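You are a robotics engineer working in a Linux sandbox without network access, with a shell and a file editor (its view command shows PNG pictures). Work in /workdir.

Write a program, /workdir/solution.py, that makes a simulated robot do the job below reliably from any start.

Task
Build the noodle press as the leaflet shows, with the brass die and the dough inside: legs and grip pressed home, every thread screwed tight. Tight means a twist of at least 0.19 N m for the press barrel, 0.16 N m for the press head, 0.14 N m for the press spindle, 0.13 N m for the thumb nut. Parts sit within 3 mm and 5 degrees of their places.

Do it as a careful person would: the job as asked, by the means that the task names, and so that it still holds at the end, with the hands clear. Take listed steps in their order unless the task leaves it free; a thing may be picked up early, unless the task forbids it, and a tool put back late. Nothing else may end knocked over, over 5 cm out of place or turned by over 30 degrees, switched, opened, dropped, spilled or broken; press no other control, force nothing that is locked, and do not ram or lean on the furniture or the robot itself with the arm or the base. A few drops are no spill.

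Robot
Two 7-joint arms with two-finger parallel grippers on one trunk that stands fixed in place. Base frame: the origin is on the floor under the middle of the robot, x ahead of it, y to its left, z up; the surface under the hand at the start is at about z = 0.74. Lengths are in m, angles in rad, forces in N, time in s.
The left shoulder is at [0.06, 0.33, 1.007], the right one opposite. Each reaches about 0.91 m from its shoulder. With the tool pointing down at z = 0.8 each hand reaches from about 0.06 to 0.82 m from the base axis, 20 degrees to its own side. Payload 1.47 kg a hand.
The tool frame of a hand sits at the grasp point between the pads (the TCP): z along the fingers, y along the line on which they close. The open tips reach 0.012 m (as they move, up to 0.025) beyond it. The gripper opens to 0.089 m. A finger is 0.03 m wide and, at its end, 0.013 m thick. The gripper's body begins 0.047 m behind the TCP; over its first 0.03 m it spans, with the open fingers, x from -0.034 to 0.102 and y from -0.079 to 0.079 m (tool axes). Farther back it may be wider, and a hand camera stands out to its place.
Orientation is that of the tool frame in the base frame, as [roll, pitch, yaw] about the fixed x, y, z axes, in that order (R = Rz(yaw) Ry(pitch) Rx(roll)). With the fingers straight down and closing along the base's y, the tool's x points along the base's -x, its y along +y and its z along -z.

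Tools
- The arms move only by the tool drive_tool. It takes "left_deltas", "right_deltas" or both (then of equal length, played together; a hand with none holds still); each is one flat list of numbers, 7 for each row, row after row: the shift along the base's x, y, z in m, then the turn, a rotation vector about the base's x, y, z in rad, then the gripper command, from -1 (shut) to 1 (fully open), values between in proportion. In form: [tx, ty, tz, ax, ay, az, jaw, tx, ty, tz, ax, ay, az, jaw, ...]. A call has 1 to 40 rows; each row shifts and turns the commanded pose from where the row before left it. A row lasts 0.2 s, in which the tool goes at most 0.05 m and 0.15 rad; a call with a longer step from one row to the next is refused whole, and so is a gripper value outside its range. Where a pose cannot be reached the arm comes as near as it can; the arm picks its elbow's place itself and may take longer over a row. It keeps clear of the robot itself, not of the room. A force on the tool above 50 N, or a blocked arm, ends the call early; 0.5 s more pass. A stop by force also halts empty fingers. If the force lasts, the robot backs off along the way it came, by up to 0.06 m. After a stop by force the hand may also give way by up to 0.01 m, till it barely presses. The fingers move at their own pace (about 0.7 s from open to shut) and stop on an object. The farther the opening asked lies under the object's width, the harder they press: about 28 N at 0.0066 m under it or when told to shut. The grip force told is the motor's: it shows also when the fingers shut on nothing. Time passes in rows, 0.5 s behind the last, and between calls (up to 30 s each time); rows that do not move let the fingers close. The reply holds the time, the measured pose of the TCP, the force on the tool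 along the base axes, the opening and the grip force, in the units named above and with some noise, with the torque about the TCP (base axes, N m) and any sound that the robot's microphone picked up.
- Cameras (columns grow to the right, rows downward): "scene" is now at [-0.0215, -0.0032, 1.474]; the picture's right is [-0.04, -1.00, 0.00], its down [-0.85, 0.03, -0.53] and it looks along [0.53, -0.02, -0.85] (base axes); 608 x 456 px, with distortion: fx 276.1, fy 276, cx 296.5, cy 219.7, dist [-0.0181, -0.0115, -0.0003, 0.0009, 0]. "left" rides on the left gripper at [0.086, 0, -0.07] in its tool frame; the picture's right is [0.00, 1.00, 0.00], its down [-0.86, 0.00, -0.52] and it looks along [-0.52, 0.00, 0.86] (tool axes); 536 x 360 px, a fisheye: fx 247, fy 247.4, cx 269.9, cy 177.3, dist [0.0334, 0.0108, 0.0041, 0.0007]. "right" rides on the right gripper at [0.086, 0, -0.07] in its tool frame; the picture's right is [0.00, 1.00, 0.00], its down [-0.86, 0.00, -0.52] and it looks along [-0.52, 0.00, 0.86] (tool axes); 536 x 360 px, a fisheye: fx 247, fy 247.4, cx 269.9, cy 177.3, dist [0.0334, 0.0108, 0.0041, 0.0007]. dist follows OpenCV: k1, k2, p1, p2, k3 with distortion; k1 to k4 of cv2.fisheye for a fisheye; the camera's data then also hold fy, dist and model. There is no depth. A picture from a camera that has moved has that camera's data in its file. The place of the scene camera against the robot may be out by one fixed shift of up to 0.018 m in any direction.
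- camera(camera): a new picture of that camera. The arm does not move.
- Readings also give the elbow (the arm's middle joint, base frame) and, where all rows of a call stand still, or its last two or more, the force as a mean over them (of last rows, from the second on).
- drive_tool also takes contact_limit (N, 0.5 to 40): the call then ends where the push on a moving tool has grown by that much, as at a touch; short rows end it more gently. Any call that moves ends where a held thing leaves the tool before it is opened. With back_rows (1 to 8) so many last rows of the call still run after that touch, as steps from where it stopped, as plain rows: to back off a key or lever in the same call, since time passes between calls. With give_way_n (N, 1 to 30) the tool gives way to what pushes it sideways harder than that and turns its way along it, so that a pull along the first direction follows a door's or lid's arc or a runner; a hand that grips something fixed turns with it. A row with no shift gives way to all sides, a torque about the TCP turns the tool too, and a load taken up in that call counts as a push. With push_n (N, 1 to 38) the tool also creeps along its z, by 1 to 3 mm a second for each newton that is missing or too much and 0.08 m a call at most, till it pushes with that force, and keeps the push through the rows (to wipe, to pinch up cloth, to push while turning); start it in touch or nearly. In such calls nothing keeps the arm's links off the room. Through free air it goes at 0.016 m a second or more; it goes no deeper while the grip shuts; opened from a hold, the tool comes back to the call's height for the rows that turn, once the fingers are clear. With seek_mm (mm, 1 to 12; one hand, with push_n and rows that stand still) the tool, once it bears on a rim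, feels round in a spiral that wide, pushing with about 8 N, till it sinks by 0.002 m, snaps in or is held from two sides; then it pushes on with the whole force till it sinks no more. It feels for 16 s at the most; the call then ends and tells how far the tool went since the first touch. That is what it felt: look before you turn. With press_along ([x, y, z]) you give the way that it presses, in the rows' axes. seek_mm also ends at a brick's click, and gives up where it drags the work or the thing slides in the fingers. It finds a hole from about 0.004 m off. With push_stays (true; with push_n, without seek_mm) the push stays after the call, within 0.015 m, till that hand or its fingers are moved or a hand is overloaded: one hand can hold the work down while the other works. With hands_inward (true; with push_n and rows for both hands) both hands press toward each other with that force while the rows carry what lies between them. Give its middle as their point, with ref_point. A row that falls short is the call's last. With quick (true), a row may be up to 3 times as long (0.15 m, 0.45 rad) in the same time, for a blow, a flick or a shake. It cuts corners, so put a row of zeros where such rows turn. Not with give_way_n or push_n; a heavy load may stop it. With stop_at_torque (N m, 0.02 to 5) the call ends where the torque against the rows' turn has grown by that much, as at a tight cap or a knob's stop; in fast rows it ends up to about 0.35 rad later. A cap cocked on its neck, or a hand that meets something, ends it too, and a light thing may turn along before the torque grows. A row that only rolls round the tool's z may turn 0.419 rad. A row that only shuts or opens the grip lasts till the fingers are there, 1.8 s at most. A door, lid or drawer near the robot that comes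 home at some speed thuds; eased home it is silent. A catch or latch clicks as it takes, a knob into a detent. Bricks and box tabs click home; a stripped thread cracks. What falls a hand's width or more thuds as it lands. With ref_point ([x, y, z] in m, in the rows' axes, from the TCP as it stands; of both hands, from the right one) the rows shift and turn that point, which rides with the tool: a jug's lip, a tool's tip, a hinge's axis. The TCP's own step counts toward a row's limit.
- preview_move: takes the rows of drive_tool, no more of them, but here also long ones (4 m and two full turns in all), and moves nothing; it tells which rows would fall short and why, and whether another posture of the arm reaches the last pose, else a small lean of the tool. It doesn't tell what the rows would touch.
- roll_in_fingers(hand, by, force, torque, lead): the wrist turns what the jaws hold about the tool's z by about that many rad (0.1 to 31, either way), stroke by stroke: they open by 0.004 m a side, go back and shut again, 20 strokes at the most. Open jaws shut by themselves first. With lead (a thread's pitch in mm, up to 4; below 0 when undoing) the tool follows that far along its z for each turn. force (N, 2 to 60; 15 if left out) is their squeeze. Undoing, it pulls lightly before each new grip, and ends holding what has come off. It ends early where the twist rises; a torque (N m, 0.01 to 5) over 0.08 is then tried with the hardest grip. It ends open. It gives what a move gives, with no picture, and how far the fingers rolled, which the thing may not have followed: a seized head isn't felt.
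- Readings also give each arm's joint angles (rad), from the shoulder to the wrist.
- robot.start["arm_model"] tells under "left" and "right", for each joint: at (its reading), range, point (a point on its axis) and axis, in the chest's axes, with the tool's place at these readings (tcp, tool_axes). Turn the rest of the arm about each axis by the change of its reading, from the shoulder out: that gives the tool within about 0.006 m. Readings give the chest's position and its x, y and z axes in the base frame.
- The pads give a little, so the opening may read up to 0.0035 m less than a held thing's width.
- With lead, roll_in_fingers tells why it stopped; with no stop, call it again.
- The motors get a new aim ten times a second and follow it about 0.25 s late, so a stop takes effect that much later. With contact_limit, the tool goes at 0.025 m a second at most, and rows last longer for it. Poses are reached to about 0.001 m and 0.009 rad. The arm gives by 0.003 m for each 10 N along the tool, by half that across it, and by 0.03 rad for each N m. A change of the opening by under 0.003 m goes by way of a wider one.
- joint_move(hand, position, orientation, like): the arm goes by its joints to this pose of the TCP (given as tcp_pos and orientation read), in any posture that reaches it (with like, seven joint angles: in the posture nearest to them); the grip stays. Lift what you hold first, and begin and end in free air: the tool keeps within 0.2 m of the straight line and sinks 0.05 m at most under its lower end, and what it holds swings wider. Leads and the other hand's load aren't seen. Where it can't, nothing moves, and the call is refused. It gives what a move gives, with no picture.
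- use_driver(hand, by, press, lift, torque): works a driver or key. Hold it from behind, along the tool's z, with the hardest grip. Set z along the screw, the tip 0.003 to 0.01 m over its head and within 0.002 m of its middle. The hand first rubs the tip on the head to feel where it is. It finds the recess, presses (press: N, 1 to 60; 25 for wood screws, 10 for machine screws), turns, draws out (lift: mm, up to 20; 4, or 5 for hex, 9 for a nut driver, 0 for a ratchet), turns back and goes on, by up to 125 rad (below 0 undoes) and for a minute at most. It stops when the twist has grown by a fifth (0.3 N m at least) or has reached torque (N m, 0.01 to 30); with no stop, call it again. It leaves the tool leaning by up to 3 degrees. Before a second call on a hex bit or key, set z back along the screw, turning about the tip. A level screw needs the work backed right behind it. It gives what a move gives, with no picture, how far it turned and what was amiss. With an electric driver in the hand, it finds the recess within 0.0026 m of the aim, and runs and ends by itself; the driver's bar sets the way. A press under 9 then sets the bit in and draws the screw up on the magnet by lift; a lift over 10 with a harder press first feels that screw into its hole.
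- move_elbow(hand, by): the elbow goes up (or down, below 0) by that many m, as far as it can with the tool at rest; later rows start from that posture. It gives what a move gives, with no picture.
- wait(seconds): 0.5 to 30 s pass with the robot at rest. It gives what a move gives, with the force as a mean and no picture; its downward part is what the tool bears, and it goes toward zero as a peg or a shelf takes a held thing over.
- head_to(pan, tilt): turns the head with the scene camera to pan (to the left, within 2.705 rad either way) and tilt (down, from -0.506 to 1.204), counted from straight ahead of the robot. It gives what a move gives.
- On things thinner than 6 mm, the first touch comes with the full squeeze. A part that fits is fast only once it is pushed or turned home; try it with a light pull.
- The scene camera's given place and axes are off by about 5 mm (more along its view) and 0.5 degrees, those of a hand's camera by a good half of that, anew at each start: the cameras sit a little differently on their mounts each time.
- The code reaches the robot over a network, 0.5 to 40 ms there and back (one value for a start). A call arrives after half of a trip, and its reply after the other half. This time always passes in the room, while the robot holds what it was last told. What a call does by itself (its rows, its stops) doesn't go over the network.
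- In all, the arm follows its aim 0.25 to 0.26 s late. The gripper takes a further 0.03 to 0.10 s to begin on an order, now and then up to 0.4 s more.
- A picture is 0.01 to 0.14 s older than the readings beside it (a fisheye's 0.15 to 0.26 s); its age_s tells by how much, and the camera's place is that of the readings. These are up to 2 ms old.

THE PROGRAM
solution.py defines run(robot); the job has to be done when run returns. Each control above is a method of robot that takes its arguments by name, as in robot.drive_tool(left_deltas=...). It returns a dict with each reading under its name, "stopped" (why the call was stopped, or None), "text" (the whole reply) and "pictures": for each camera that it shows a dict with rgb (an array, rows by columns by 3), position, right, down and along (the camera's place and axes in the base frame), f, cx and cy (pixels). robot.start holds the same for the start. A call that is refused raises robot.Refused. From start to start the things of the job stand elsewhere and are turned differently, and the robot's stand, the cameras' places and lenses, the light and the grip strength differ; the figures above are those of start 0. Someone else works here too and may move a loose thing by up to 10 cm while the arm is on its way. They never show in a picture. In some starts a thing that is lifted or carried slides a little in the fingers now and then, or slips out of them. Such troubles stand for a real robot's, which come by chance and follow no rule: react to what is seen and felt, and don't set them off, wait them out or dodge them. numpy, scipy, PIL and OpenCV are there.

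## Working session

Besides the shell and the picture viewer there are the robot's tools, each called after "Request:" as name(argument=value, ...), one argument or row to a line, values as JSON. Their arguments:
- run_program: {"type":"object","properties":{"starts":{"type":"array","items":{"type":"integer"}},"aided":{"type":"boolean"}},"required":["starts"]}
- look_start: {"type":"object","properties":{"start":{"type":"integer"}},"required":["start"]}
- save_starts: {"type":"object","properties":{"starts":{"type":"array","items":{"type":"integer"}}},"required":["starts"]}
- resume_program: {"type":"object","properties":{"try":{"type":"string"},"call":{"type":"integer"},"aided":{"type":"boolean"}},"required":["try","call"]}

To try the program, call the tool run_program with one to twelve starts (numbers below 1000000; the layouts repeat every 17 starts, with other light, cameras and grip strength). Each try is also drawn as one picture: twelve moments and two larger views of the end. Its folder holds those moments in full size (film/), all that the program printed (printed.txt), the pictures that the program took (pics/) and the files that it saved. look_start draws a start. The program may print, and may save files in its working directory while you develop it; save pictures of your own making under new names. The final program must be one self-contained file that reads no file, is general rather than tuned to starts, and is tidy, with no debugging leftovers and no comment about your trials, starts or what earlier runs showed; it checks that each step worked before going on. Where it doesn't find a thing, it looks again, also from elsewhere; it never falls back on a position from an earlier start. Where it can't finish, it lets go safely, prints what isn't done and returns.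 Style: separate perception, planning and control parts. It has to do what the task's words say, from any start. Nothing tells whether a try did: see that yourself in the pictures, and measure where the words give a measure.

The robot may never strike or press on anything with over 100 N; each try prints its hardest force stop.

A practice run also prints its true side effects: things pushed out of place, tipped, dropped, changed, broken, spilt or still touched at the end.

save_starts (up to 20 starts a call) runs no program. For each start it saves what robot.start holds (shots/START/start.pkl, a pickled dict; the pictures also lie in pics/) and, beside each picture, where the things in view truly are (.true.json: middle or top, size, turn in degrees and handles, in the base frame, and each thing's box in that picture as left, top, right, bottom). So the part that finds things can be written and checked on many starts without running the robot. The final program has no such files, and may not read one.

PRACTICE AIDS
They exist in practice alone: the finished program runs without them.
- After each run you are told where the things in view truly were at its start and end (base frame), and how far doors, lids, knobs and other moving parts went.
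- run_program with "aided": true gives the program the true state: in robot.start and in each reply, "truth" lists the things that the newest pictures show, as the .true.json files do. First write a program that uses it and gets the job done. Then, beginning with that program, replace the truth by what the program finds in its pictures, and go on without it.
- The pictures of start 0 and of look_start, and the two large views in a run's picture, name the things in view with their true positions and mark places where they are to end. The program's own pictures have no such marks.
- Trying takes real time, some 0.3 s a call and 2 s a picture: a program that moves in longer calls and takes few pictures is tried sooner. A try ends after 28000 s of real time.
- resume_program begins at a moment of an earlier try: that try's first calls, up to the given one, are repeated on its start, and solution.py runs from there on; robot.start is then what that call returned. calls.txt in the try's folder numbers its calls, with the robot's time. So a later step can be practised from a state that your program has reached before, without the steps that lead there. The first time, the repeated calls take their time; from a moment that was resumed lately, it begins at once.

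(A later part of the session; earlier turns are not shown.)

```bash
cd /workdir; ls; wc -l src/*.py; cat mk.sh; cat src/00_head.py src/10_models.py
```

```text
__pycache__
c1.py
c2.py
col.pkl
devlib.py
devtail.py
ds.py
e1.py
e2.py
e3.py
e4.py
e5.py
eb.py
f1.py
f2.py
f3.py
f4.py
fits.pkl
geo.py
kin.py
m1.png
m2.png
mk.sh
o1.txt
o2.txt
p1.py
pics
runs
shots
side.py
solution.py
src
start0
starts
t1.py
t2.py
t3.py
t4.py
truths.py
vt.py
    98 src/00_head.py
   280 src/10_models.py
   277 src/20_vision.py
    62 src/30_table.py
   242 src/32_search.py
   183 src/34_world.py
   126 src/40_plan.py
   276 src/42_grasp.py
   160 src/50_arm.py
   395 src/60_build.py
  2099 total
#!/bin/bash
# mk.sh experiment.py : sources + dev helpers + experiment
cd /workdir; cat src/*.py devtail.py "$@" > solution.py; python3 -m py_compile solution.py && date
"""Builds the noodle press of the leaflet with two arms.

The file has four parts:
  MODELS      the shapes of the parts and of the hand
  PERCEPTION  finds the parts in the hand cameras' pictures and measures their poses
  PLANNING    chooses hands, grasps and arm postures that keep clear of the other things
  CONTROL     moves the arms, carries out the leaflet's steps and checks each one

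Lengths are in m and angles in rad; the outlines of the parts are given in mm.
"""
import contextlib
import functools
import itertools
import math
import re

import cv2
import numpy as np
from scipy import ndimage
from scipy.spatial import cKDTree
from scipy.spatial.transform import Rotation

MM = 0.001
UP = np.array([0.0, 0.0, 1.0])
HANDS = ("left", "right")


def turn(vector):
    """The rotation matrix of a rotation vector."""
    return cv2.Rodrigues(np.asarray(vector, float))[0]


def rotvec(matrix):
    return Rotation.from_matrix(matrix).as_rotvec()


def yaw_turn(angle):
    return turn(angle * UP)


def unit(vector):
    vector = np.asarray(vector, float)
    return vector / (np.linalg.norm(vector, axis=-1, keepdims=True) + 1e-12)


def wrap(angle, period=2 * math.pi):
    return (angle + period / 2) % period - period / 2


def swing(a, b):
    """The least rotation that takes direction a to direction b."""
    axis = np.cross(a, b)
    if np.linalg.norm(axis) < 1e-9:
        return np.eye(3) if np.dot(a, b) > 0 else turn(math.pi * unit(np.cross(a, [0.6, 0.8, 0.1])))
    return turn(unit(axis) * math.atan2(np.linalg.norm(axis), np.dot(a, b)))


class Pose:
    """A place p and an orientation R."""

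    def __init__(self, p=(0.0, 0.0, 0.0), R=None):
        self.p = np.array(p, float)
        self.R = np.eye(3) if R is None else np.array(R, float)

    def __matmul__(self, other):
        return Pose(self.p + self.R @ other.p, self.R @ other.R)

    def inverse(self):
        return Pose(-self.R.T @ self.p, self.R.T)

    def apply(self, points):
        return np.asarray(points, float) @ self.R.T + self.p

    def local(self, points):
        return (np.asarray(points, float) - self.p) @ self.R

    def shifted(self, shift):
        return Pose(self.p + shift, self.R)

    def raised(self, height):
        return Pose(self.p + height * UP, self.R)

    def turned(self, rotation, about):
        return Pose(about + rotation @ (self.p - about), rotation @ self.R)

    @property
    def axis(self):
        return self.R[:, 2]

    @property
    def yaw(self):
        return math.atan2(self.R[1, 0], self.R[0, 0])

    @property
    def tilt(self):
        return math.acos(np.clip(self.R[2, 2], -1, 1))


# ======================================================================================
# MODELS
# ======================================================================================

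class Lathe:
    """A turned solid: a closed outline of (radius, height) in mm, counter-clockwise.

    A corner with a third number shows as an edge in pictures, with that weight.
    """

    def __init__(self, outline, at=(0.0, 0.0)):
        self.outline = np.array([corner[:2] for corner in outline], float) * MM
        self.weights = [corner[2] if len(corner) > 2 else 0 for corner in outline]
        self.at = np.array(at, float) * MM
        radius, (low, high) = self.outline[:, 0].max(), np.sort(self.outline[:, 1])[[0, -1]]
        self.low, self.high = np.r_[self.at - radius, low], np.r_[self.at + radius, high]

    def contains(self, points, margin):
        """Which points lie at least that deep inside."""
        cell = 0.1 * MM
        mirrored = np.vstack([self.outline, self.outline[::-1] * [-1, 1]])
        shift = np.array([self.outline[:, 0].max(), -self.low[2]]) + MM
        section = np.zeros((int((self.high[2] + shift[1] + MM) / cell), int(2 * shift[0] / cell)), np.uint8)
        for half in np.split(mirrored, 2):
            cv2.fillPoly(section, [np.round((half + shift) / cell).astype(np.int32)], 1)
        depth = cv2.distanceTransform(section, cv2.DIST_L2, 5) * cell
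        column = (np.hypot(*(points[..., :2] - self.at).T).T + shift[0]) / cell
        row = (points[..., 2] + shift[1]) / cell
        return depth[np.clip(row, 0, len(depth) - 1).astype(int),
                     np.clip(column, 0, depth.shape[1] - 1).astype(int)] > margin

    def edges(self, spacing):
        """Points, tangents and weights along the marked corners."""
        for (radius, height), weight in zip(self.outline, self.weights):
            if weight:
                count = max(12, int(2 * math.pi * radius / spacing))
                angle = np.arange(count) * 2 * math.pi / count
                cos, sin, one = np.cos(angle), np.sin(angle), np.ones(count)
                yield (np.c_[self.at[0] + radius * cos, self.at[1] + radius * sin, height * one],
                       np.c_[-sin, cos, 0 * one], weight * one)

    def flanks(self, spacing):
        """Rows (x, y, radius, height, slope) along the outer sides, for their outlines."""
        for (r0, z0), (r1, z1) in zip(self.outline, np.roll(self.outline, -1, axis=0)):
            if z1 - z0 > 2.5 * MM:
                count = max(1, int((z1 - z0 - MM) / spacing))
                for share in (np.arange(count) + 0.5) / count:
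                    yield (*self.at, r0 + share * (r1 - r0), z0 + share * (z1 - z0), (r1 - r0) / (z1 - z0))

    def surface(self, spacing):
        """Points and outward normals all over the solid."""
        for start, end in zip(self.outline, np.roll(self.outline, -1, axis=0)):
            length = np.linalg.norm(end - start)
            if length < 1e-6 or max(start[0], end[0]) == 0:
                continue
            outward, upward = (end - start)[::-1] * [1, -1] / length
            rings = max(1, round(length / spacing))
            for share in (np.arange(rings) + 0.5) / rings:
                radius, height = start + share * (end - start)
                count = max(3, round(2 * math.pi * radius * length / rings / spacing ** 2))
                angle = (np.arange(count) + share * 7) * 2 * math.pi / count
                cos, sin, one = np.cos(angle), np.sin(angle), np.ones(count)
                yield (np.c_[self.at[0] + radius * cos, self.at[1] + radius * sin, height * one],
                       np.c_[outward * cos, outward * sin, upward * one])


class Block:
    """A box between two corners in mm, turned by yaw about the part's axis; or a box-shaped hole."""

    def __init__(self, low, high, yaw=0.0, hole=False, weight=1.0):
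        self.start, self.end = np.array(low, float) * MM, np.array(high, float) * MM
        self.R, self.hole, self.weight = yaw_turn(yaw), hole, weight
        corners = np.array([np.where([i & 1, i & 2, i & 4], self.end, self.start) for i in range(8)]) @ self.R.T
        self.low, self.high = corners.min(0), corners.max(0)

    def contains(self, points, margin):
        local = points @ self.R
        return ((local > self.start + margin) & (local < self.end - margin)).all(-1)

    def edges(self, spacing):
        for axis in range(3):
            length = self.end[axis] - self.start[axis]
            count = max(1, int(length / spacing))
            for corner in range(8):
                if not corner >> axis & 1:
                    points = np.tile(np.where([corner & 1, corner & 2, corner & 4], self.end, self.start), (count, 1))
                    points[:, axis] += (np.arange(count) + 0.5) / count * length
                    yield points @ self.R.T, np.tile(self.R[:, axis], (count, 1)), np.full(count, self.weight)

    def flanks(self, spacing):
        return ()

    def surface(self, spacing):
        if self.hole:
            return
        counts = np.maximum(1, np.round((self.end - self.start) / spacing)).astype(int)
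        lines = [a + (np.arange(n) + 0.5) / n * (b - a) for a, b, n in zip(self.start, self.end, counts)]
        for axis in range(3):
            for sign, level in ((-1, self.start), (1, self.end)):
                grid = np.meshgrid(*[level[i] if i == axis else lines[i] for i in range(3)])
                points = np.stack(grid, -1).reshape(-1, 3)
                yield points @ self.R.T, np.tile(sign * self.R[:, axis], (len(points), 1))


class Shape:
    """A part's solid, with its origin in the middle of its foot and z along its axis."""

    def __init__(self, name, colour, solids, period=0.0, mirror=False):
        self.name, self.colour, self.solids = name, colour, solids
        self.period = period    # the turn about z after which it looks alike; 0 for a round part
        self.mirror = mirror    # a cup whose outer wall mirrors the board, so that only its mouth shows
        self.low = np.min([solid.low for solid in solids], 0)
        self.high = np.max([solid.high for solid in solids], 0)
        self.height = self.high[2]
        self.middle = np.array([0, 0, self.height / 2]) if period < 6 else (self.low + self.high) / 2
        self.cell = max(0.4 * MM, (self.high - self.low).max() / 260)
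        self.spacing = float(np.clip((self.high - self.low).max() / 60, 1.3 * MM, 6 * MM))
        self._voxels = None
        self._samples = {}

    def inside(self, points):
        if self._voxels is None:
            self._voxels = self._fill()
        index = ((points - self.low) / self.cell + 1).astype(np.int32)
        return self._voxels[tuple(np.clip(index[..., i], 0, self._voxels.shape[i] - 1) for i in range(3))]

    def _fill(self):
        counts = np.ceil((self.high - self.low) / self.cell).astype(int) + 2
        lines = [self.low[i] + (np.arange(counts[i], dtype=np.float32) - 0.5) * self.cell for i in range(3)]
        voxels = np.zeros(counts, bool)
        margin = 0.95 * self.cell
        for solid in self.solids:
            box = tuple(slice(*np.searchsorted(lines[i], [solid.low[i] - MM, solid.high[i] + MM])) for i in range(3))
            points = np.stack(np.meshgrid(*[lines[i][box[i]] for i in range(3)], indexing="ij"), -1)
            if getattr(solid, "hole", False):
                voxels[box] &= ~solid.contains(points, -margin)
            else:
                voxels[box] |= solid.contains(points, margin)
        return voxels

    def samples(self, coarse=1):
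        """Edge points with their tangents and weights, and flank rows."""
        if coarse not in self._samples:
            spacing = self.spacing * coarse
            edges = [edge for solid in self.solids for edge in solid.edges(spacing)]
            points, tangents, weights = (np.concatenate(column) for column in zip(*edges))
            free = ~self.inside(points)
            flanks = np.array([row for solid in self.solids for row in solid.flanks(spacing)]).reshape(-1, 5)
            self._samples[coarse] = points[free], tangents[free], weights[free], flanks[:0] if self.mirror else flanks
        return self._samples[coarse]

    def surface(self):
        """Points all over the part."""
        if "surface" not in self._samples:
            patches = [patch for solid in self.solids for patch in solid.surface(2 * self.spacing)]
            points, normals = (np.concatenate(column) for column in zip(*patches))
            free = ~self.inside(points + normals * MM)
            self._samples["surface"] = points[free]
        return self._samples["surface"]

    def coloured(self):
        """Points that fill the silhouette in which the part shows its colour."""
        return self.surface() * [1, 1, 0] + self.height * UP if self.mirror else self.surface()

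    def hides(self, points, eye, skip=1.0 * MM):
        """Which points, in the part's frame, its solid hides from the eye."""
        ways = unit(eye - points)
        with np.errstate(divide="ignore", invalid="ignore"):
            near, far = np.sort([(self.low - points) / ways, (self.high - points) / ways], axis=0)
        enter = np.maximum(np.nanmax(near, 1), skip)
        leave = np.minimum(np.nanmin(far, 1), np.linalg.norm(eye - points, axis=1))
        hidden, through = np.zeros(len(points), bool), leave > enter
        if through.any():
            lengths = (leave - enter)[through]
            shares = np.linspace(0, 1, int(np.clip(lengths.max() / (1.2 * MM), 4, 70)), dtype=np.float32)
            steps = (enter[through, None] + lengths[:, None] * shares).astype(np.float32)
            rays = points[through, None].astype(np.float32) + steps[..., None] * ways[through, None].astype(np.float32)
            hidden[through] = self.inside(rays).any(1)
        return hidden


THIRDS = [i * 2 * math.pi / 3 for i in range(3)]
LEG_CIRCLE = 71.8
LEG_PLACES = [(LEG_CIRCLE * math.cos(a), LEG_CIRCLE * math.sin(a)) for a in THIRDS]
CRANK_ARM = 61.0
CUP = [(0, 0), (23.1, 0, 1), (23.1, 18, 1), (21.6, 18, 1), (21.6, 3, 0.3), (0, 3)]

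BASE = Shape("base", "red", [
    Lathe([(0, 0), (92, 0, 0.3), (92, 7.8, 1), (46, 8.3, 0.4), (46, 12.7, 0.6), (43, 12.7, 1), (43, 8.3, 0.4),
           (0, 8.3)]),
    *[Lathe([(5.6, 5), (11.4, 5), (11.4, 8.2, 0.5), (10.7, 25.2, 1), (5.6, 25.2, 1.5)], at) for at in LEG_PLACES]],
    THIRDS[1])
LEG = Shape("leg", "brass", [Lathe([
    (0, 0), (4.6, 0, 1), (4.6, 14.5), (9.1, 14.5, 1), (9.1, 19, 0.3), (7.6, 20), (7.6, 69), (9.1, 70), (9.1, 74.6, 1.5),
    (3.7, 74.6, 0.5), (3.7, 86), (2.2, 89.2, 1), (0, 89.2)])])
DISH = Shape("dish", "steel", [Lathe([(0, 0), (39.8, 0), (52, 25.8, 1), (50.5, 25.8), (39, 2, 0.6), (0, 2)])],
             mirror=True)
COLLAR = Shape("collar", "brass", [
    Lathe([(19.4, 0, 0.5), (33.8, 0, 0.5), (33.8, 8, 1), (26.8, 8, 0.3), (26.6, 17, 1), (24.5, 17, 1), (24.5, 7.5, 0.3),
           (19.4, 7.5, 1)]),
    *[Block((31, -5.8, 0), (63, 5.8, 7.3), a, weight=0.7) for a in THIRDS],
    *[Lathe([(4.6, 0, 0.3), (11, 0, 0.5), (11, 8, 1), (4.6, 8, 1.5)], at) for at in LEG_PLACES]], THIRDS[1])
DIE = Shape("brass die", "brass", [Lathe(CUP)])
STEEL_DIE = Shape("steel die", "steel", [Lathe(CUP)], mirror=True)
BARREL = Shape("barrel", "brass", [Lathe([
    (28, 0, 1), (31, 0, 1), (31, 12, 1), (27.4, 16, 0.5), (26.4, 65), (26.8, 66), (26.8, 74.8, 1), (24.4, 74.8, 1),
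    (24.4, 10, 0.5), (28, 10)])])
DOUGH = Shape("dough", "white", [Lathe([(0, 0), (17, 0.4, 1), (19.4, 3), (19.4, 36), (17.3, 39.6, 1), (0, 40)])])
PISTON = Shape("piston", "brass", [Lathe([
    (0, 0), (23, 0, 1), (23, 11, 1), (7.8, 11.2, 0.5), (7.8, 26.8, 1), (6, 28), (0, 28)])])
HEAD = Shape("head", "brass", [Lathe([
    (28, 0, 1), (30.7, 0, 1), (30.3, 15, 1), (16.1, 17, 0.5), (15.9, 35.2, 1), (6.6, 35.2, 1.5), (6.6, 11, 1), (28, 11)])])
SPINDLE = Shape("spindle", "steel", [
    Lathe([(0, 0), (4.7, 0, 0.5), (5.7, 1), (5.7, 56.5), (14, 56.5, 1), (14, 70.7, 1), (2.8, 70.7), (2.8, 92), (2, 93, 1),
           (0, 93)]),
    Block((-4.3, -4.3, 70.7), (4.3, 4.3, 81))], math.pi / 2)
CRANK = Shape("crank", "brass", [
    Block((-10.9, -10.9, 0), (10.9, 10.9, 10.8)), Block((10, -5.7, 0), (68.5, 5.7, 10.7)),
    Block((-4.9, -4.9, 0), (4.9, 4.9, 10.8), hole=True),
    Lathe([(0, 9), (3.9, 9), (3.9, 10.7, 0.5), (3.9, 26), (3, 29, 1), (0, 29)], (CRANK_ARM, 0))], 2 * math.pi)
NUT = Shape("thumb nut", "black", [Lathe([
    (3.2, 0, 0.5), (8.4, 0, 1), (8.4, 3.3), (12.7, 3.3, 1), (12.9, 16, 1), (3.2, 16, 1)])])
GRIP = Shape("grip", "wood", [Lathe([
    (4, 0, 1), (8.9, 0, 1), (11.1, 24, 0.3), (9.8, 29), (7, 33, 0.6), (0, 33), (0, 19), (4, 19)])])
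RACK = Shape("rack", "brown", [Block((-30, -135, 0), (30, 135, 30))], math.pi)
RACK_HOLES = 15 * MM     # the height of the floors of its holes
BOARD = Shape("board", "green", [Block((-175, -430, 0), (175, 430, 10))], math.pi)
LOOSE_PARTS = [BASE, DISH, COLLAR, LEG, LEG, LEG, BARREL, HEAD, PISTON, DIE, CRANK, DOUGH, STEEL_DIE, SPINDLE, NUT, GRIP]


class Step:
    """A step of the leaflet: a part goes to its seat on a parent. Places and heights are in mm.

    entry: the height over the seat at which the two first overlap.
    rest: the height over the seat at which the part is let go, or at which its thread begins.
    joint: "laid", "let in" (it sinks the rest of the way by itself), "pressed" or "screwed".
    """

    def __init__(self, shape, parent, seat, entry, joint="laid", rest=0.0, pitch=0.0, twist=0.0):
        self.shape, self.parent, self.joint = shape, parent, joint
        self.seat, self.entry, self.rest = Pose(np.array(seat) * MM), entry * MM, rest * MM
        self.pitch, self.twist = pitch, twist


STEPS = [
    *[Step(LEG, BASE, (*place, 12), 14, "pressed") for place in LEG_PLACES],
    Step(DISH, BASE, (0, 0, 9.6), 4),
    Step(COLLAR, BASE, (0, 0, 86.5), 15),
    Step(DIE, COLLAR, (0, 0, 7.5), 10),
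    Step(BARREL, COLLAR, (0, 0, 8), 18, "screwed", rest=6, pitch=3, twist=0.19),
    Step(DOUGH, BARREL, (0, 0, 3.5), 72, "let in", rest=46),
    Step(PISTON, BARREL, (0, 0, 43.5), 32, "let in", rest=15),
    Step(HEAD, BARREL, (0, 0, 65), 10, "screwed", rest=5, pitch=3, twist=0.16),
    Step(SPINDLE, HEAD, (0, 0, 7), 28.5, "screwed", rest=12, pitch=1.75, twist=0.14),
    Step(CRANK, SPINDLE, (0, 0, 71.5), 21.5),
    Step(NUT, SPINDLE, (0, 0, 82.5), 10.5, "screwed", rest=6.5, pitch=1, twist=0.13),
    Step(GRIP, CRANK, (CRANK_ARM, 0, 11), 18, "pressed"),
]

# Each material's colours against the board's green, as a mixture of normal spreads. A row holds the share, then the
# means and the spreads of: log of red over green, log of blue over green, log of brightness.
COLOURS = {
    "green": [(0.93, 0.0, 0.0, 0.0, 0.04, 0.03, 0.14), (0.07, 0.06, -0.02, -0.4, 0.06, 0.06, 0.35)],
    "leaf": [(1.0, -0.07, -0.45, -0.05, 0.06, 0.14, 0.2)],
    "table": [(0.66, 0.42, -0.19, 0.33, 0.04, 0.04, 0.14), (0.34, 0.37, -0.1, 0.45, 0.05, 0.04, 0.16)],
    "brown": [(0.5, 0.45, -0.14, 0.0, 0.05, 0.05, 0.16), (0.5, 0.52, -0.23, -0.1, 0.04, 0.06, 0.27)],
    "wood": [(0.55, 0.53, -0.41, -0.38, 0.06, 0.08, 0.3), (0.45, 0.48, -0.27, 0.15, 0.06, 0.07, 0.18)],
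    "red": [(0.54, 0.89, 0.02, -0.09, 0.13, 0.05, 0.22), (0.46, 0.68, 0.08, 0.15, 0.12, 0.05, 0.17)],
    "brass": [(0.33, 0.41, -0.67, 0.15, 0.06, 0.11, 0.23), (0.27, 0.32, -0.47, 0.44, 0.07, 0.13, 0.32),
              (0.15, 0.6, -1.24, -0.7, 0.08, 0.28, 0.2), (0.15, 0.49, -0.87, -0.31, 0.08, 0.17, 0.2),
              (0.1, 0.3, -0.85, -0.7, 0.1, 0.3, 0.25)],
    "steel": [(0.7, 0.22, 0.05, 0.44, 0.045, 0.05, 0.22), (0.15, 0.18, 0.0, -0.05, 0.06, 0.06, 0.26),
              (0.15, 0.16, 0.11, 0.99, 0.05, 0.04, 0.24)],
    "white": [(0.65, 0.2, 0.06, 0.93, 0.04, 0.04, 0.18), (0.35, 0.2, 0.0, 0.35, 0.045, 0.05, 0.28)],
    "black": [(0.7, 0.19, 0.1, -0.2, 0.05, 0.05, 0.25), (0.3, 0.14, 0.04, -0.85, 0.09, 0.06, 0.4)],
    "blue": [(1.0, -0.6, 0.4, 0.1, 0.35, 0.15, 0.4)],
    "other": [(1.0, 0.3, -0.2, 0.0, 0.5, 0.7, 0.9)],
}
LOOKALIKES = [{"steel", "white", "black"}, {"wood", "brown"}]
```

```bash
cd /workdir; cat src/20_vision.py src/30_table.py
```

```text
# ======================================================================================
# PERCEPTION
# ======================================================================================

def tip_reach(opening):
    """How far the fingertips reach beyond the TCP at this opening."""
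    return float(np.interp(opening, [0, 0.012, 0.025, 0.04, 0.055, 0.07, 0.089],
                           [0.0252, 0.0253, 0.0251, 0.0241, 0.0222, 0.0187, 0.0122]))


def finger_boxes(opening):
    """Boxes (low corner, high corner) of the fingers and the gripper's body, in the tool frame."""
    tip, inner = tip_reach(opening), opening / 2
    one_side = [((-0.0155, inner, tip - 0.046), (0.0155, inner + 0.0075, tip)),
                ((-0.009, inner, tip - 0.046), (0.009, inner + 0.013, tip - 0.008)),
                ((-0.015, inner + 0.001, -0.06), (0.015, inner + 0.036, tip - 0.044))]
    boxes = [(np.array(low), np.array(high)) for low, high in one_side]
    boxes += [(np.array([low[0], -high[1], low[2]]), np.array([high[0], -low[1], high[2]])) for low, high in boxes]
    return boxes + [(np.array([-0.034, -0.058, -0.16]), np.array([0.036, 0.058, -0.045]))]


class Mount:
    """What is learnt about a hand camera."""

    def __init__(self):
        self.fix = Pose()       # the correction of its given pose, in its own axes
        self.green = None       # the board's colour as it shows it

    def balance(self, views):
        colours = np.vstack([view.colours()[::3, ::3].reshape(-1, 3) for view in views])
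        colours = colours[(colours[:, 0] < -0.04) & (np.abs(colours[:, 1] + 0.17) < 0.2) & (colours[:, 2] > 3)]
        self.green = np.median(colours, 0)
        for _ in range(4):
            self.green = np.median(colours[(np.abs(colours - self.green) < [0.08, 0.08, 0.5]).all(1)], 0)


def lookalikes(colour):
    return next((group for group in LOOKALIKES if colour in group), {colour})


class View:
    """One picture of a hand camera."""

    def __init__(self, picture, tool, opening, mount):
        self.rgb, self.tool, self.opening, self.mount = picture["rgb"], tool, opening, mount
        axes = np.array([picture["right"], picture["down"], picture["along"]]).T
        self.given = Pose(picture["position"], Rotation.from_matrix(axes).as_matrix())
        self.focal = np.array([picture["f"], picture["fy"]])
        self.centre = np.array([picture["cx"], picture["cy"]])
        self.dist = np.array(picture["dist"])
        self.size = np.array(self.rgb.shape[1::-1])
        # Brightness and two colour differences, on a scale on which shade counts little.
        red, green, blue = np.moveaxis(np.sqrt(self.rgb.astype(np.float32) + 6), 2, 0)
        self.tone = np.dstack([0.3 * red + 0.55 * green + 0.15 * blue,
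                               cv2.GaussianBlur(0.9 * (red - green), None, 0.6),
                               cv2.GaussianBlur(0.6 * ((red + green) / 2 - blue), None, 0.6)])
        self._likelihoods = self._open = None

    @property
    def camera(self):
        return self.given @ self.mount.fix

    def _bend(self, angle):
        square = angle * angle
        k = self.dist
        return 1 + square * (k[0] + square * (k[1] + square * (k[2] + square * k[3])))

    def project(self, points):
        local = self.camera.local(points)
        off = np.hypot(local[..., 0], local[..., 1]) + 1e-12
        angle = np.minimum(np.arctan2(off, local[..., 2]), 1.5)
        return local[..., :2] * (angle * self._bend(angle) / off)[..., None] * self.focal + self.centre

    def rays(self, pixels):
        flat = (np.asarray(pixels, float) - self.centre) / self.focal
        bent = np.linalg.norm(flat, axis=-1, keepdims=True) + 1e-12
        angle = bent
        for _ in range(8):
            angle = bent / self._bend(angle)
        return np.concatenate([flat / bent * np.sin(angle), np.cos(angle)], -1) @ self.camera.R.T

    def on_level(self, pixels, height):
        """Where the rays of these pixels meet the level at that height."""
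        rays, eye = self.rays(pixels), self.camera.p
        return eye + rays * ((height - eye[2]) / np.minimum(rays[..., 2:], -1e-3))

    def sees(self, points, border=4):
        """Which points lie in the picture and are not behind the hand."""
        pixels = self.project(points)
        seen = ((pixels > border) & (pixels < self.size - 1 - border)).all(-1)
        seen &= np.linalg.norm((pixels - self.centre) / self.focal, axis=-1) < 1.08
        eye = self.tool.local(self.camera.p)
        ways = self.tool.local(points) - eye
        ways[np.abs(ways) < 1e-9] = 1e-9
        for low, high in finger_boxes(self.opening):
            a, b = (low - 0.0007 - eye) / ways, (high + 0.0007 - eye) / ways
            enter, leave = np.minimum(a, b).max(-1), np.maximum(a, b).min(-1)
            seen &= ~((enter < leave) & (enter < 1) & (leave > 0))
        return seen

    def open_pixels(self):
        """1 where the picture shows the room, 0 where it shows the hand or the lens's rim."""
        if self._open is None:
            pixels = np.stack(np.meshgrid(*[np.arange(1.5, size, 4) for size in self.size]), -1)
            seen = self.sees(self.camera.p + self.rays(pixels), 0).astype(np.float32)
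            self._open = cv2.resize(cv2.erode(seen, np.ones((3, 3))), tuple(self.size), interpolation=cv2.INTER_NEAREST)
        return self._open

    def colours(self):
        logs = np.log(cv2.GaussianBlur(self.rgb.astype(np.float32), None, 0.5) + 8)
        return np.dstack([logs[..., 0] - logs[..., 1], logs[..., 2] - logs[..., 1], logs.mean(2)])

    def chance(self, colour):
        """For each pixel, the chance that it shows this material rather than one that looks different."""
        if self._likelihoods is None:
            planes = np.moveaxis(self.colours() - self.mount.green, 2, 0).astype(np.float32)
            self._likelihoods = {
                name: sum(row[0] / math.prod(row[4:]) * np.exp(-0.5 * sum(
                    ((plane - mean) / spread) ** 2 for plane, mean, spread in zip(planes, row[1:4], row[4:])))
                    for row in rows) for name, rows in COLOURS.items()}
        own = self._likelihoods[colour]
        rivals = sum(value for name, value in self._likelihoods.items() if name not in lookalikes(colour))
        return own / (own + rivals + 1e-3)

    @staticmethod
    def sample(image, pixels, border=cv2.BORDER_REPLICATE):
        pixels = pixels.astype(np.float32)
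        return cv2.remap(image, pixels[..., 0], pixels[..., 1], cv2.INTER_LINEAR, borderMode=border)


class Body:
    """A part at a pose."""

    def __init__(self, shape, pose, covers=()):
        self.shape, self.pose = shape, pose
        self.covers = list(covers)      # other bodies that may hide some of it
        self.support = 0.0              # how well the pictures' edges bear the pose out, 0 to 1
        self.shown = 0.0                # how much of its outline they showed
        self.sure = False               # whether the way it lies is beyond doubt
        self.threaded = False           # whether its thread has been turned in

    @property
    def middle(self):
        return self.pose.apply(self.shape.middle)

    @property
    def top(self):
        return self.pose.apply([0, 0, self.shape.height])

    def points(self):
        return self.pose.apply(self.shape.surface())

    def visible(self, view, local):
        """Which of these points of the part the view shows."""
        points = self.pose.apply(local)
        seen = view.sees(points)
        eye = view.camera.p
        for body in [self] + self.covers:
            if seen.any():
                seen[seen] = ~body.shape.hides(body.pose.local(points[seen]), body.pose.local(eye))
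        return seen

    def outline(self, view, coarse=1):
        """The points, tangents and weights of the edges that the view shows, in the part's frame."""
        points, tangents, weights, flanks = self.shape.samples(coarse)
        eye = self.pose.local(view.camera.p)
        x, y, radius, height, slope = flanks.T
        cos = (radius + slope * (eye[2] - height)) / (np.hypot(eye[0] - x, eye[1] - y) + 1e-9)
        grazed = np.abs(cos) < 0.98
        x, y, radius, height, slope, cos = (column[grazed] for column in (x, y, radius, height, slope, cos))
        for side in (-1, 1):
            angle = np.arctan2(eye[1] - y, eye[0] - x) + side * np.arccos(cos)
            out = np.c_[np.cos(angle), np.sin(angle)]
            points = np.vstack([points, np.c_[x + radius * out[:, 0], y + radius * out[:, 1], height]])
            tangents = np.vstack([tangents, unit(np.c_[slope[:, None] * out, np.ones(len(x))])])
            weights = np.r_[weights, np.ones(len(x))]
        seen = self.visible(view, points)
        return points[seen], tangents[seen], weights[seen]


EDGE_LEVEL = 0.16       # a step in tone per pixel that counts as half an edge


def edge_strength(step):
    return step ** 2 / (step ** 2 + EDGE_LEVEL ** 2)


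class Match:
    """The picture's edges next to a body's outline."""

    def __init__(self, view, body, outline, reach):
        local, tangents, weights = outline
        self.points = body.pose.apply(local)
        pixels = view.project(self.points)
        step = 1e-4
        slopes = (view.project(self.points[:, None] + step * np.eye(3)) - pixels[:, None]) / step
        along = np.einsum("nk,nkp->np", tangents @ body.pose.R.T, slopes)
        length = np.linalg.norm(along, axis=1) * body.shape.spacing
        along = unit(along)
        normals = np.c_[-along[:, 1], along[:, 0]]
        self.slopes = np.einsum("nkp,np->nk", slopes, normals)     # pixels across the edge for a shift in space
        self.weights = weights * np.minimum(length, 3.0) / 3.0

        offsets = np.arange(-2.5 * reach - 1.5, 2.5 * reach + 1.6, 0.5)
        across = pixels[:, None] + offsets[:, None] * normals[:, None]
        tone = sum(view.sample(view.tone, across + side * along[:, None]) for side in (-1, 0, 1)) / 3
        steps = np.linalg.norm(tone[:, 3:] - tone[:, :-3], axis=2) / 1.5
        before, here, after = steps[:, :-2], steps[:, 1:-1], steps[:, 2:]
        peaks = (here >= before) & (here > after)
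        where = offsets[1:-4] + 1.25 + 0.25 * (before - after) / np.minimum(before - 2 * here + after, -1e-6) * peaks
        strength = peaks * edge_strength(here)
        odds = strength * (0.5 + np.sqrt(here)) * np.exp(-0.5 * (where / reach) ** 2)
        total = odds.sum(1)
        self.offsets = (odds * where).sum(1) / (total + 1e-9)
        self.trust = total / (total + 0.35)
        self.agreement = (strength * np.exp(-0.5 * (where / 0.8) ** 2)).max(1)


def stiffness(shift, spin, axes=np.eye(3)):
    """The weight matrix that ties a pose to its guess, from the spreads expected along and about these axes."""
    basis = np.kron(np.eye(2), axes)
    return basis @ np.diag(1 / np.r_[shift, spin] ** 2) @ basis.T


STANDING = stiffness([0.02, 0.02, 1e-5], [1e-4, 1e-4, 0.3])
NEARLY_STANDING = stiffness([0.02, 0.02, 0.002], [0.03, 0.03, 0.3])
FREE = stiffness([0.01, 0.01, 0.005], [0.3, 0.3, 0.3])
MOUNT_TIE = stiffness([0.004] * 3, [0.006] * 3)


def refine(jobs, reaches=(4, 3, 2, 1.5, 1, 1, 0.8), mounts=(), coarse=1):
    """Fits poses, and camera mounts if given, to the pictures' edges, which are sought so many pixels far.

    A job is (bodies, views, tie): the bodies move as one, and the tie holds the first near the pose it came with.
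    """
    guesses = [(bodies[0].middle, bodies[0].pose.R) for bodies, _, _ in jobs]
    size = 6 * (len(jobs) + len(mounts))
    outlines = {}
    for round_, reach in enumerate(reaches):
        matrix, pull = np.zeros((size, size)), np.zeros(size)
        for i, ((bodies, views, tie), (guessed, R)) in enumerate(zip(jobs, guesses)):
            own, middle = np.arange(6 * i, 6 * i + 6), bodies[0].middle
            matrix[np.ix_(own, own)] += tie
            pull[own] += tie @ np.r_[guessed - middle, rotvec(R @ bodies[0].pose.R.T)]
            for body in bodies:
                agreed = body.shown = 0.0
                for view in views:
                    if round_ % 3 == 0:
                        outlines[body, view] = body.outline(view, coarse)
                    if len(outlines[body, view][0]) < 4:
                        continue
                    match = Match(view, body, outlines[body, view], reach)
                    agreed += match.weights @ match.agreement
                    body.shown += match.weights.sum()
                    rows, columns = np.c_[match.slopes, np.cross(match.points - middle, match.slopes)], own
                    if view.mount in mounts:
                        camera, j = view.camera, len(jobs) + mounts.index(view.mount)
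                        rows = np.c_[rows, -match.slopes @ camera.R,
                                     -np.cross(match.points - camera.p, match.slopes) @ camera.R]
                        columns = np.r_[own, np.arange(6 * j, 6 * j + 6)]
                    weights = match.weights * match.trust / max(0.6, reach / 2) ** 2
                    matrix[np.ix_(columns, columns)] += rows.T @ (rows * weights[:, None])
                    pull[columns] += rows.T @ (weights * match.offsets)
                body.support = agreed / (body.shown + 3.0)
        for j, mount in enumerate(mounts, len(jobs)):
            matrix[6 * j:6 * j + 6, 6 * j:6 * j + 6] += MOUNT_TIE
            pull[6 * j:6 * j + 6] -= MOUNT_TIE @ np.r_[mount.fix.p, rotvec(mount.fix.R)]
        steps = np.linalg.solve(matrix, pull).reshape(-1, 6)
        for (bodies, _, _), step in zip(jobs, steps):
            middle, axis = bodies[0].middle, bodies[0].pose.axis
            if not bodies[0].shape.period:
                step[3:] -= axis * (step[3:] @ axis)
            for body in bodies:
                body.pose = body.pose.turned(turn(step[3:]), middle).shifted(step[:3])
        for mount, step in zip(mounts, steps[len(jobs):]):
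            mount.fix = mount.fix @ Pose(step[:3], turn(step[3:]))

TABLE = 0.74


def level_grid(low, high, cell, height):
    """Points on a level; rows run along x and columns along y."""
    x, y = np.meshgrid(np.arange(low[0], high[0], cell), np.arange(low[1], high[1], cell), indexing="ij")
    return np.dstack([x, y, np.full(x.shape, height)])


def colour_map(views, colours, points):
    """How much of the views that show these points show one of these colours there."""
    total = weight = 0.0
    for view in views:
        pixels = view.project(points)
        steep = unit(view.camera.p - points)[..., 2] ** 2
        seen = view.sample(view.open_pixels(), pixels, cv2.BORDER_CONSTANT) * steep
        total = total + seen * sum(view.sample(view.chance(colour), pixels) for colour in colours)
        weight = weight + seen
    return total / (weight + 0.1)


def fit_slab(shape, views, points, mask, foot):
    """The body of a long box whose top face is the largest patch of the mask."""
    labels, count = ndimage.label(ndimage.binary_opening(mask, iterations=2))
    if not count:
        return None
    patch = points[labels == 1 + np.bincount(labels.ravel())[1:].argmax()][:, :2]
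    centre, sides, degrees = cv2.minAreaRect((patch / MM).astype(np.float32))
    if abs(max(sides) * MM / (2 * shape.high[1]) - 1) > 0.25:
        return None
    yaw = wrap(math.radians(degrees + 90 * (sides[0] > sides[1])), math.pi)
    body = Body(shape, Pose([centre[0] * MM, centre[1] * MM, foot], yaw_turn(yaw)))
    refine([([body], views, STANDING)], reaches=(4, 4, 3, 3, 2, 1.5, 1))
    return body


def find_board(views):
    points = level_grid((0.1, -0.75), (0.95, 0.8), 0.004, TABLE + BOARD.height)
    return fit_slab(BOARD, views, points, colour_map(views, ("green", "leaf"), points) > 0.4, TABLE)


def find_rack(views, board):
    points = board.pose.apply(level_grid(BOARD.low, BOARD.high, 0.003, BOARD.height + RACK.height))
    mask = ndimage.binary_closing(colour_map(views, ("brown", "table"), points) > 0.55, iterations=3)
    return fit_slab(RACK, views, points, mask, board.top[2])


def find_clutter(views, board):
    """Points on the outer faces of what stands round the board: the leaflet behind it and the tray beside it."""
    cell, faces = 0.008, []
    local = level_grid((-0.3, -0.6), (0.5, 0.7), cell, 0.0)
    points = board.pose.apply(local)
    behind = (local[..., 0] > BOARD.high[0]) & (local[..., 1] > BOARD.low[1] - 0.02)
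    for colours, where, height, slope in ((("white",), behind, 0.28, 2.7), (("blue",), local[..., 0] < 1, 0.08, 8.0)):
        mask = ndimage.binary_closing((colour_map(views, colours, points) > 0.5) & where, iterations=3)
        mask = ndimage.binary_opening(ndimage.binary_fill_holes(mask), iterations=3)
        tops = np.minimum(ndimage.distance_transform_edt(mask) * cell * slope, height)
        lows = ndimage.minimum_filter(tops, 3)
        faces += [points[mask] + (lows + share * (tops - lows))[mask][:, None] * UP for share in (0.1, 0.4, 0.7, 1.0)]
    return np.vstack(faces)
```

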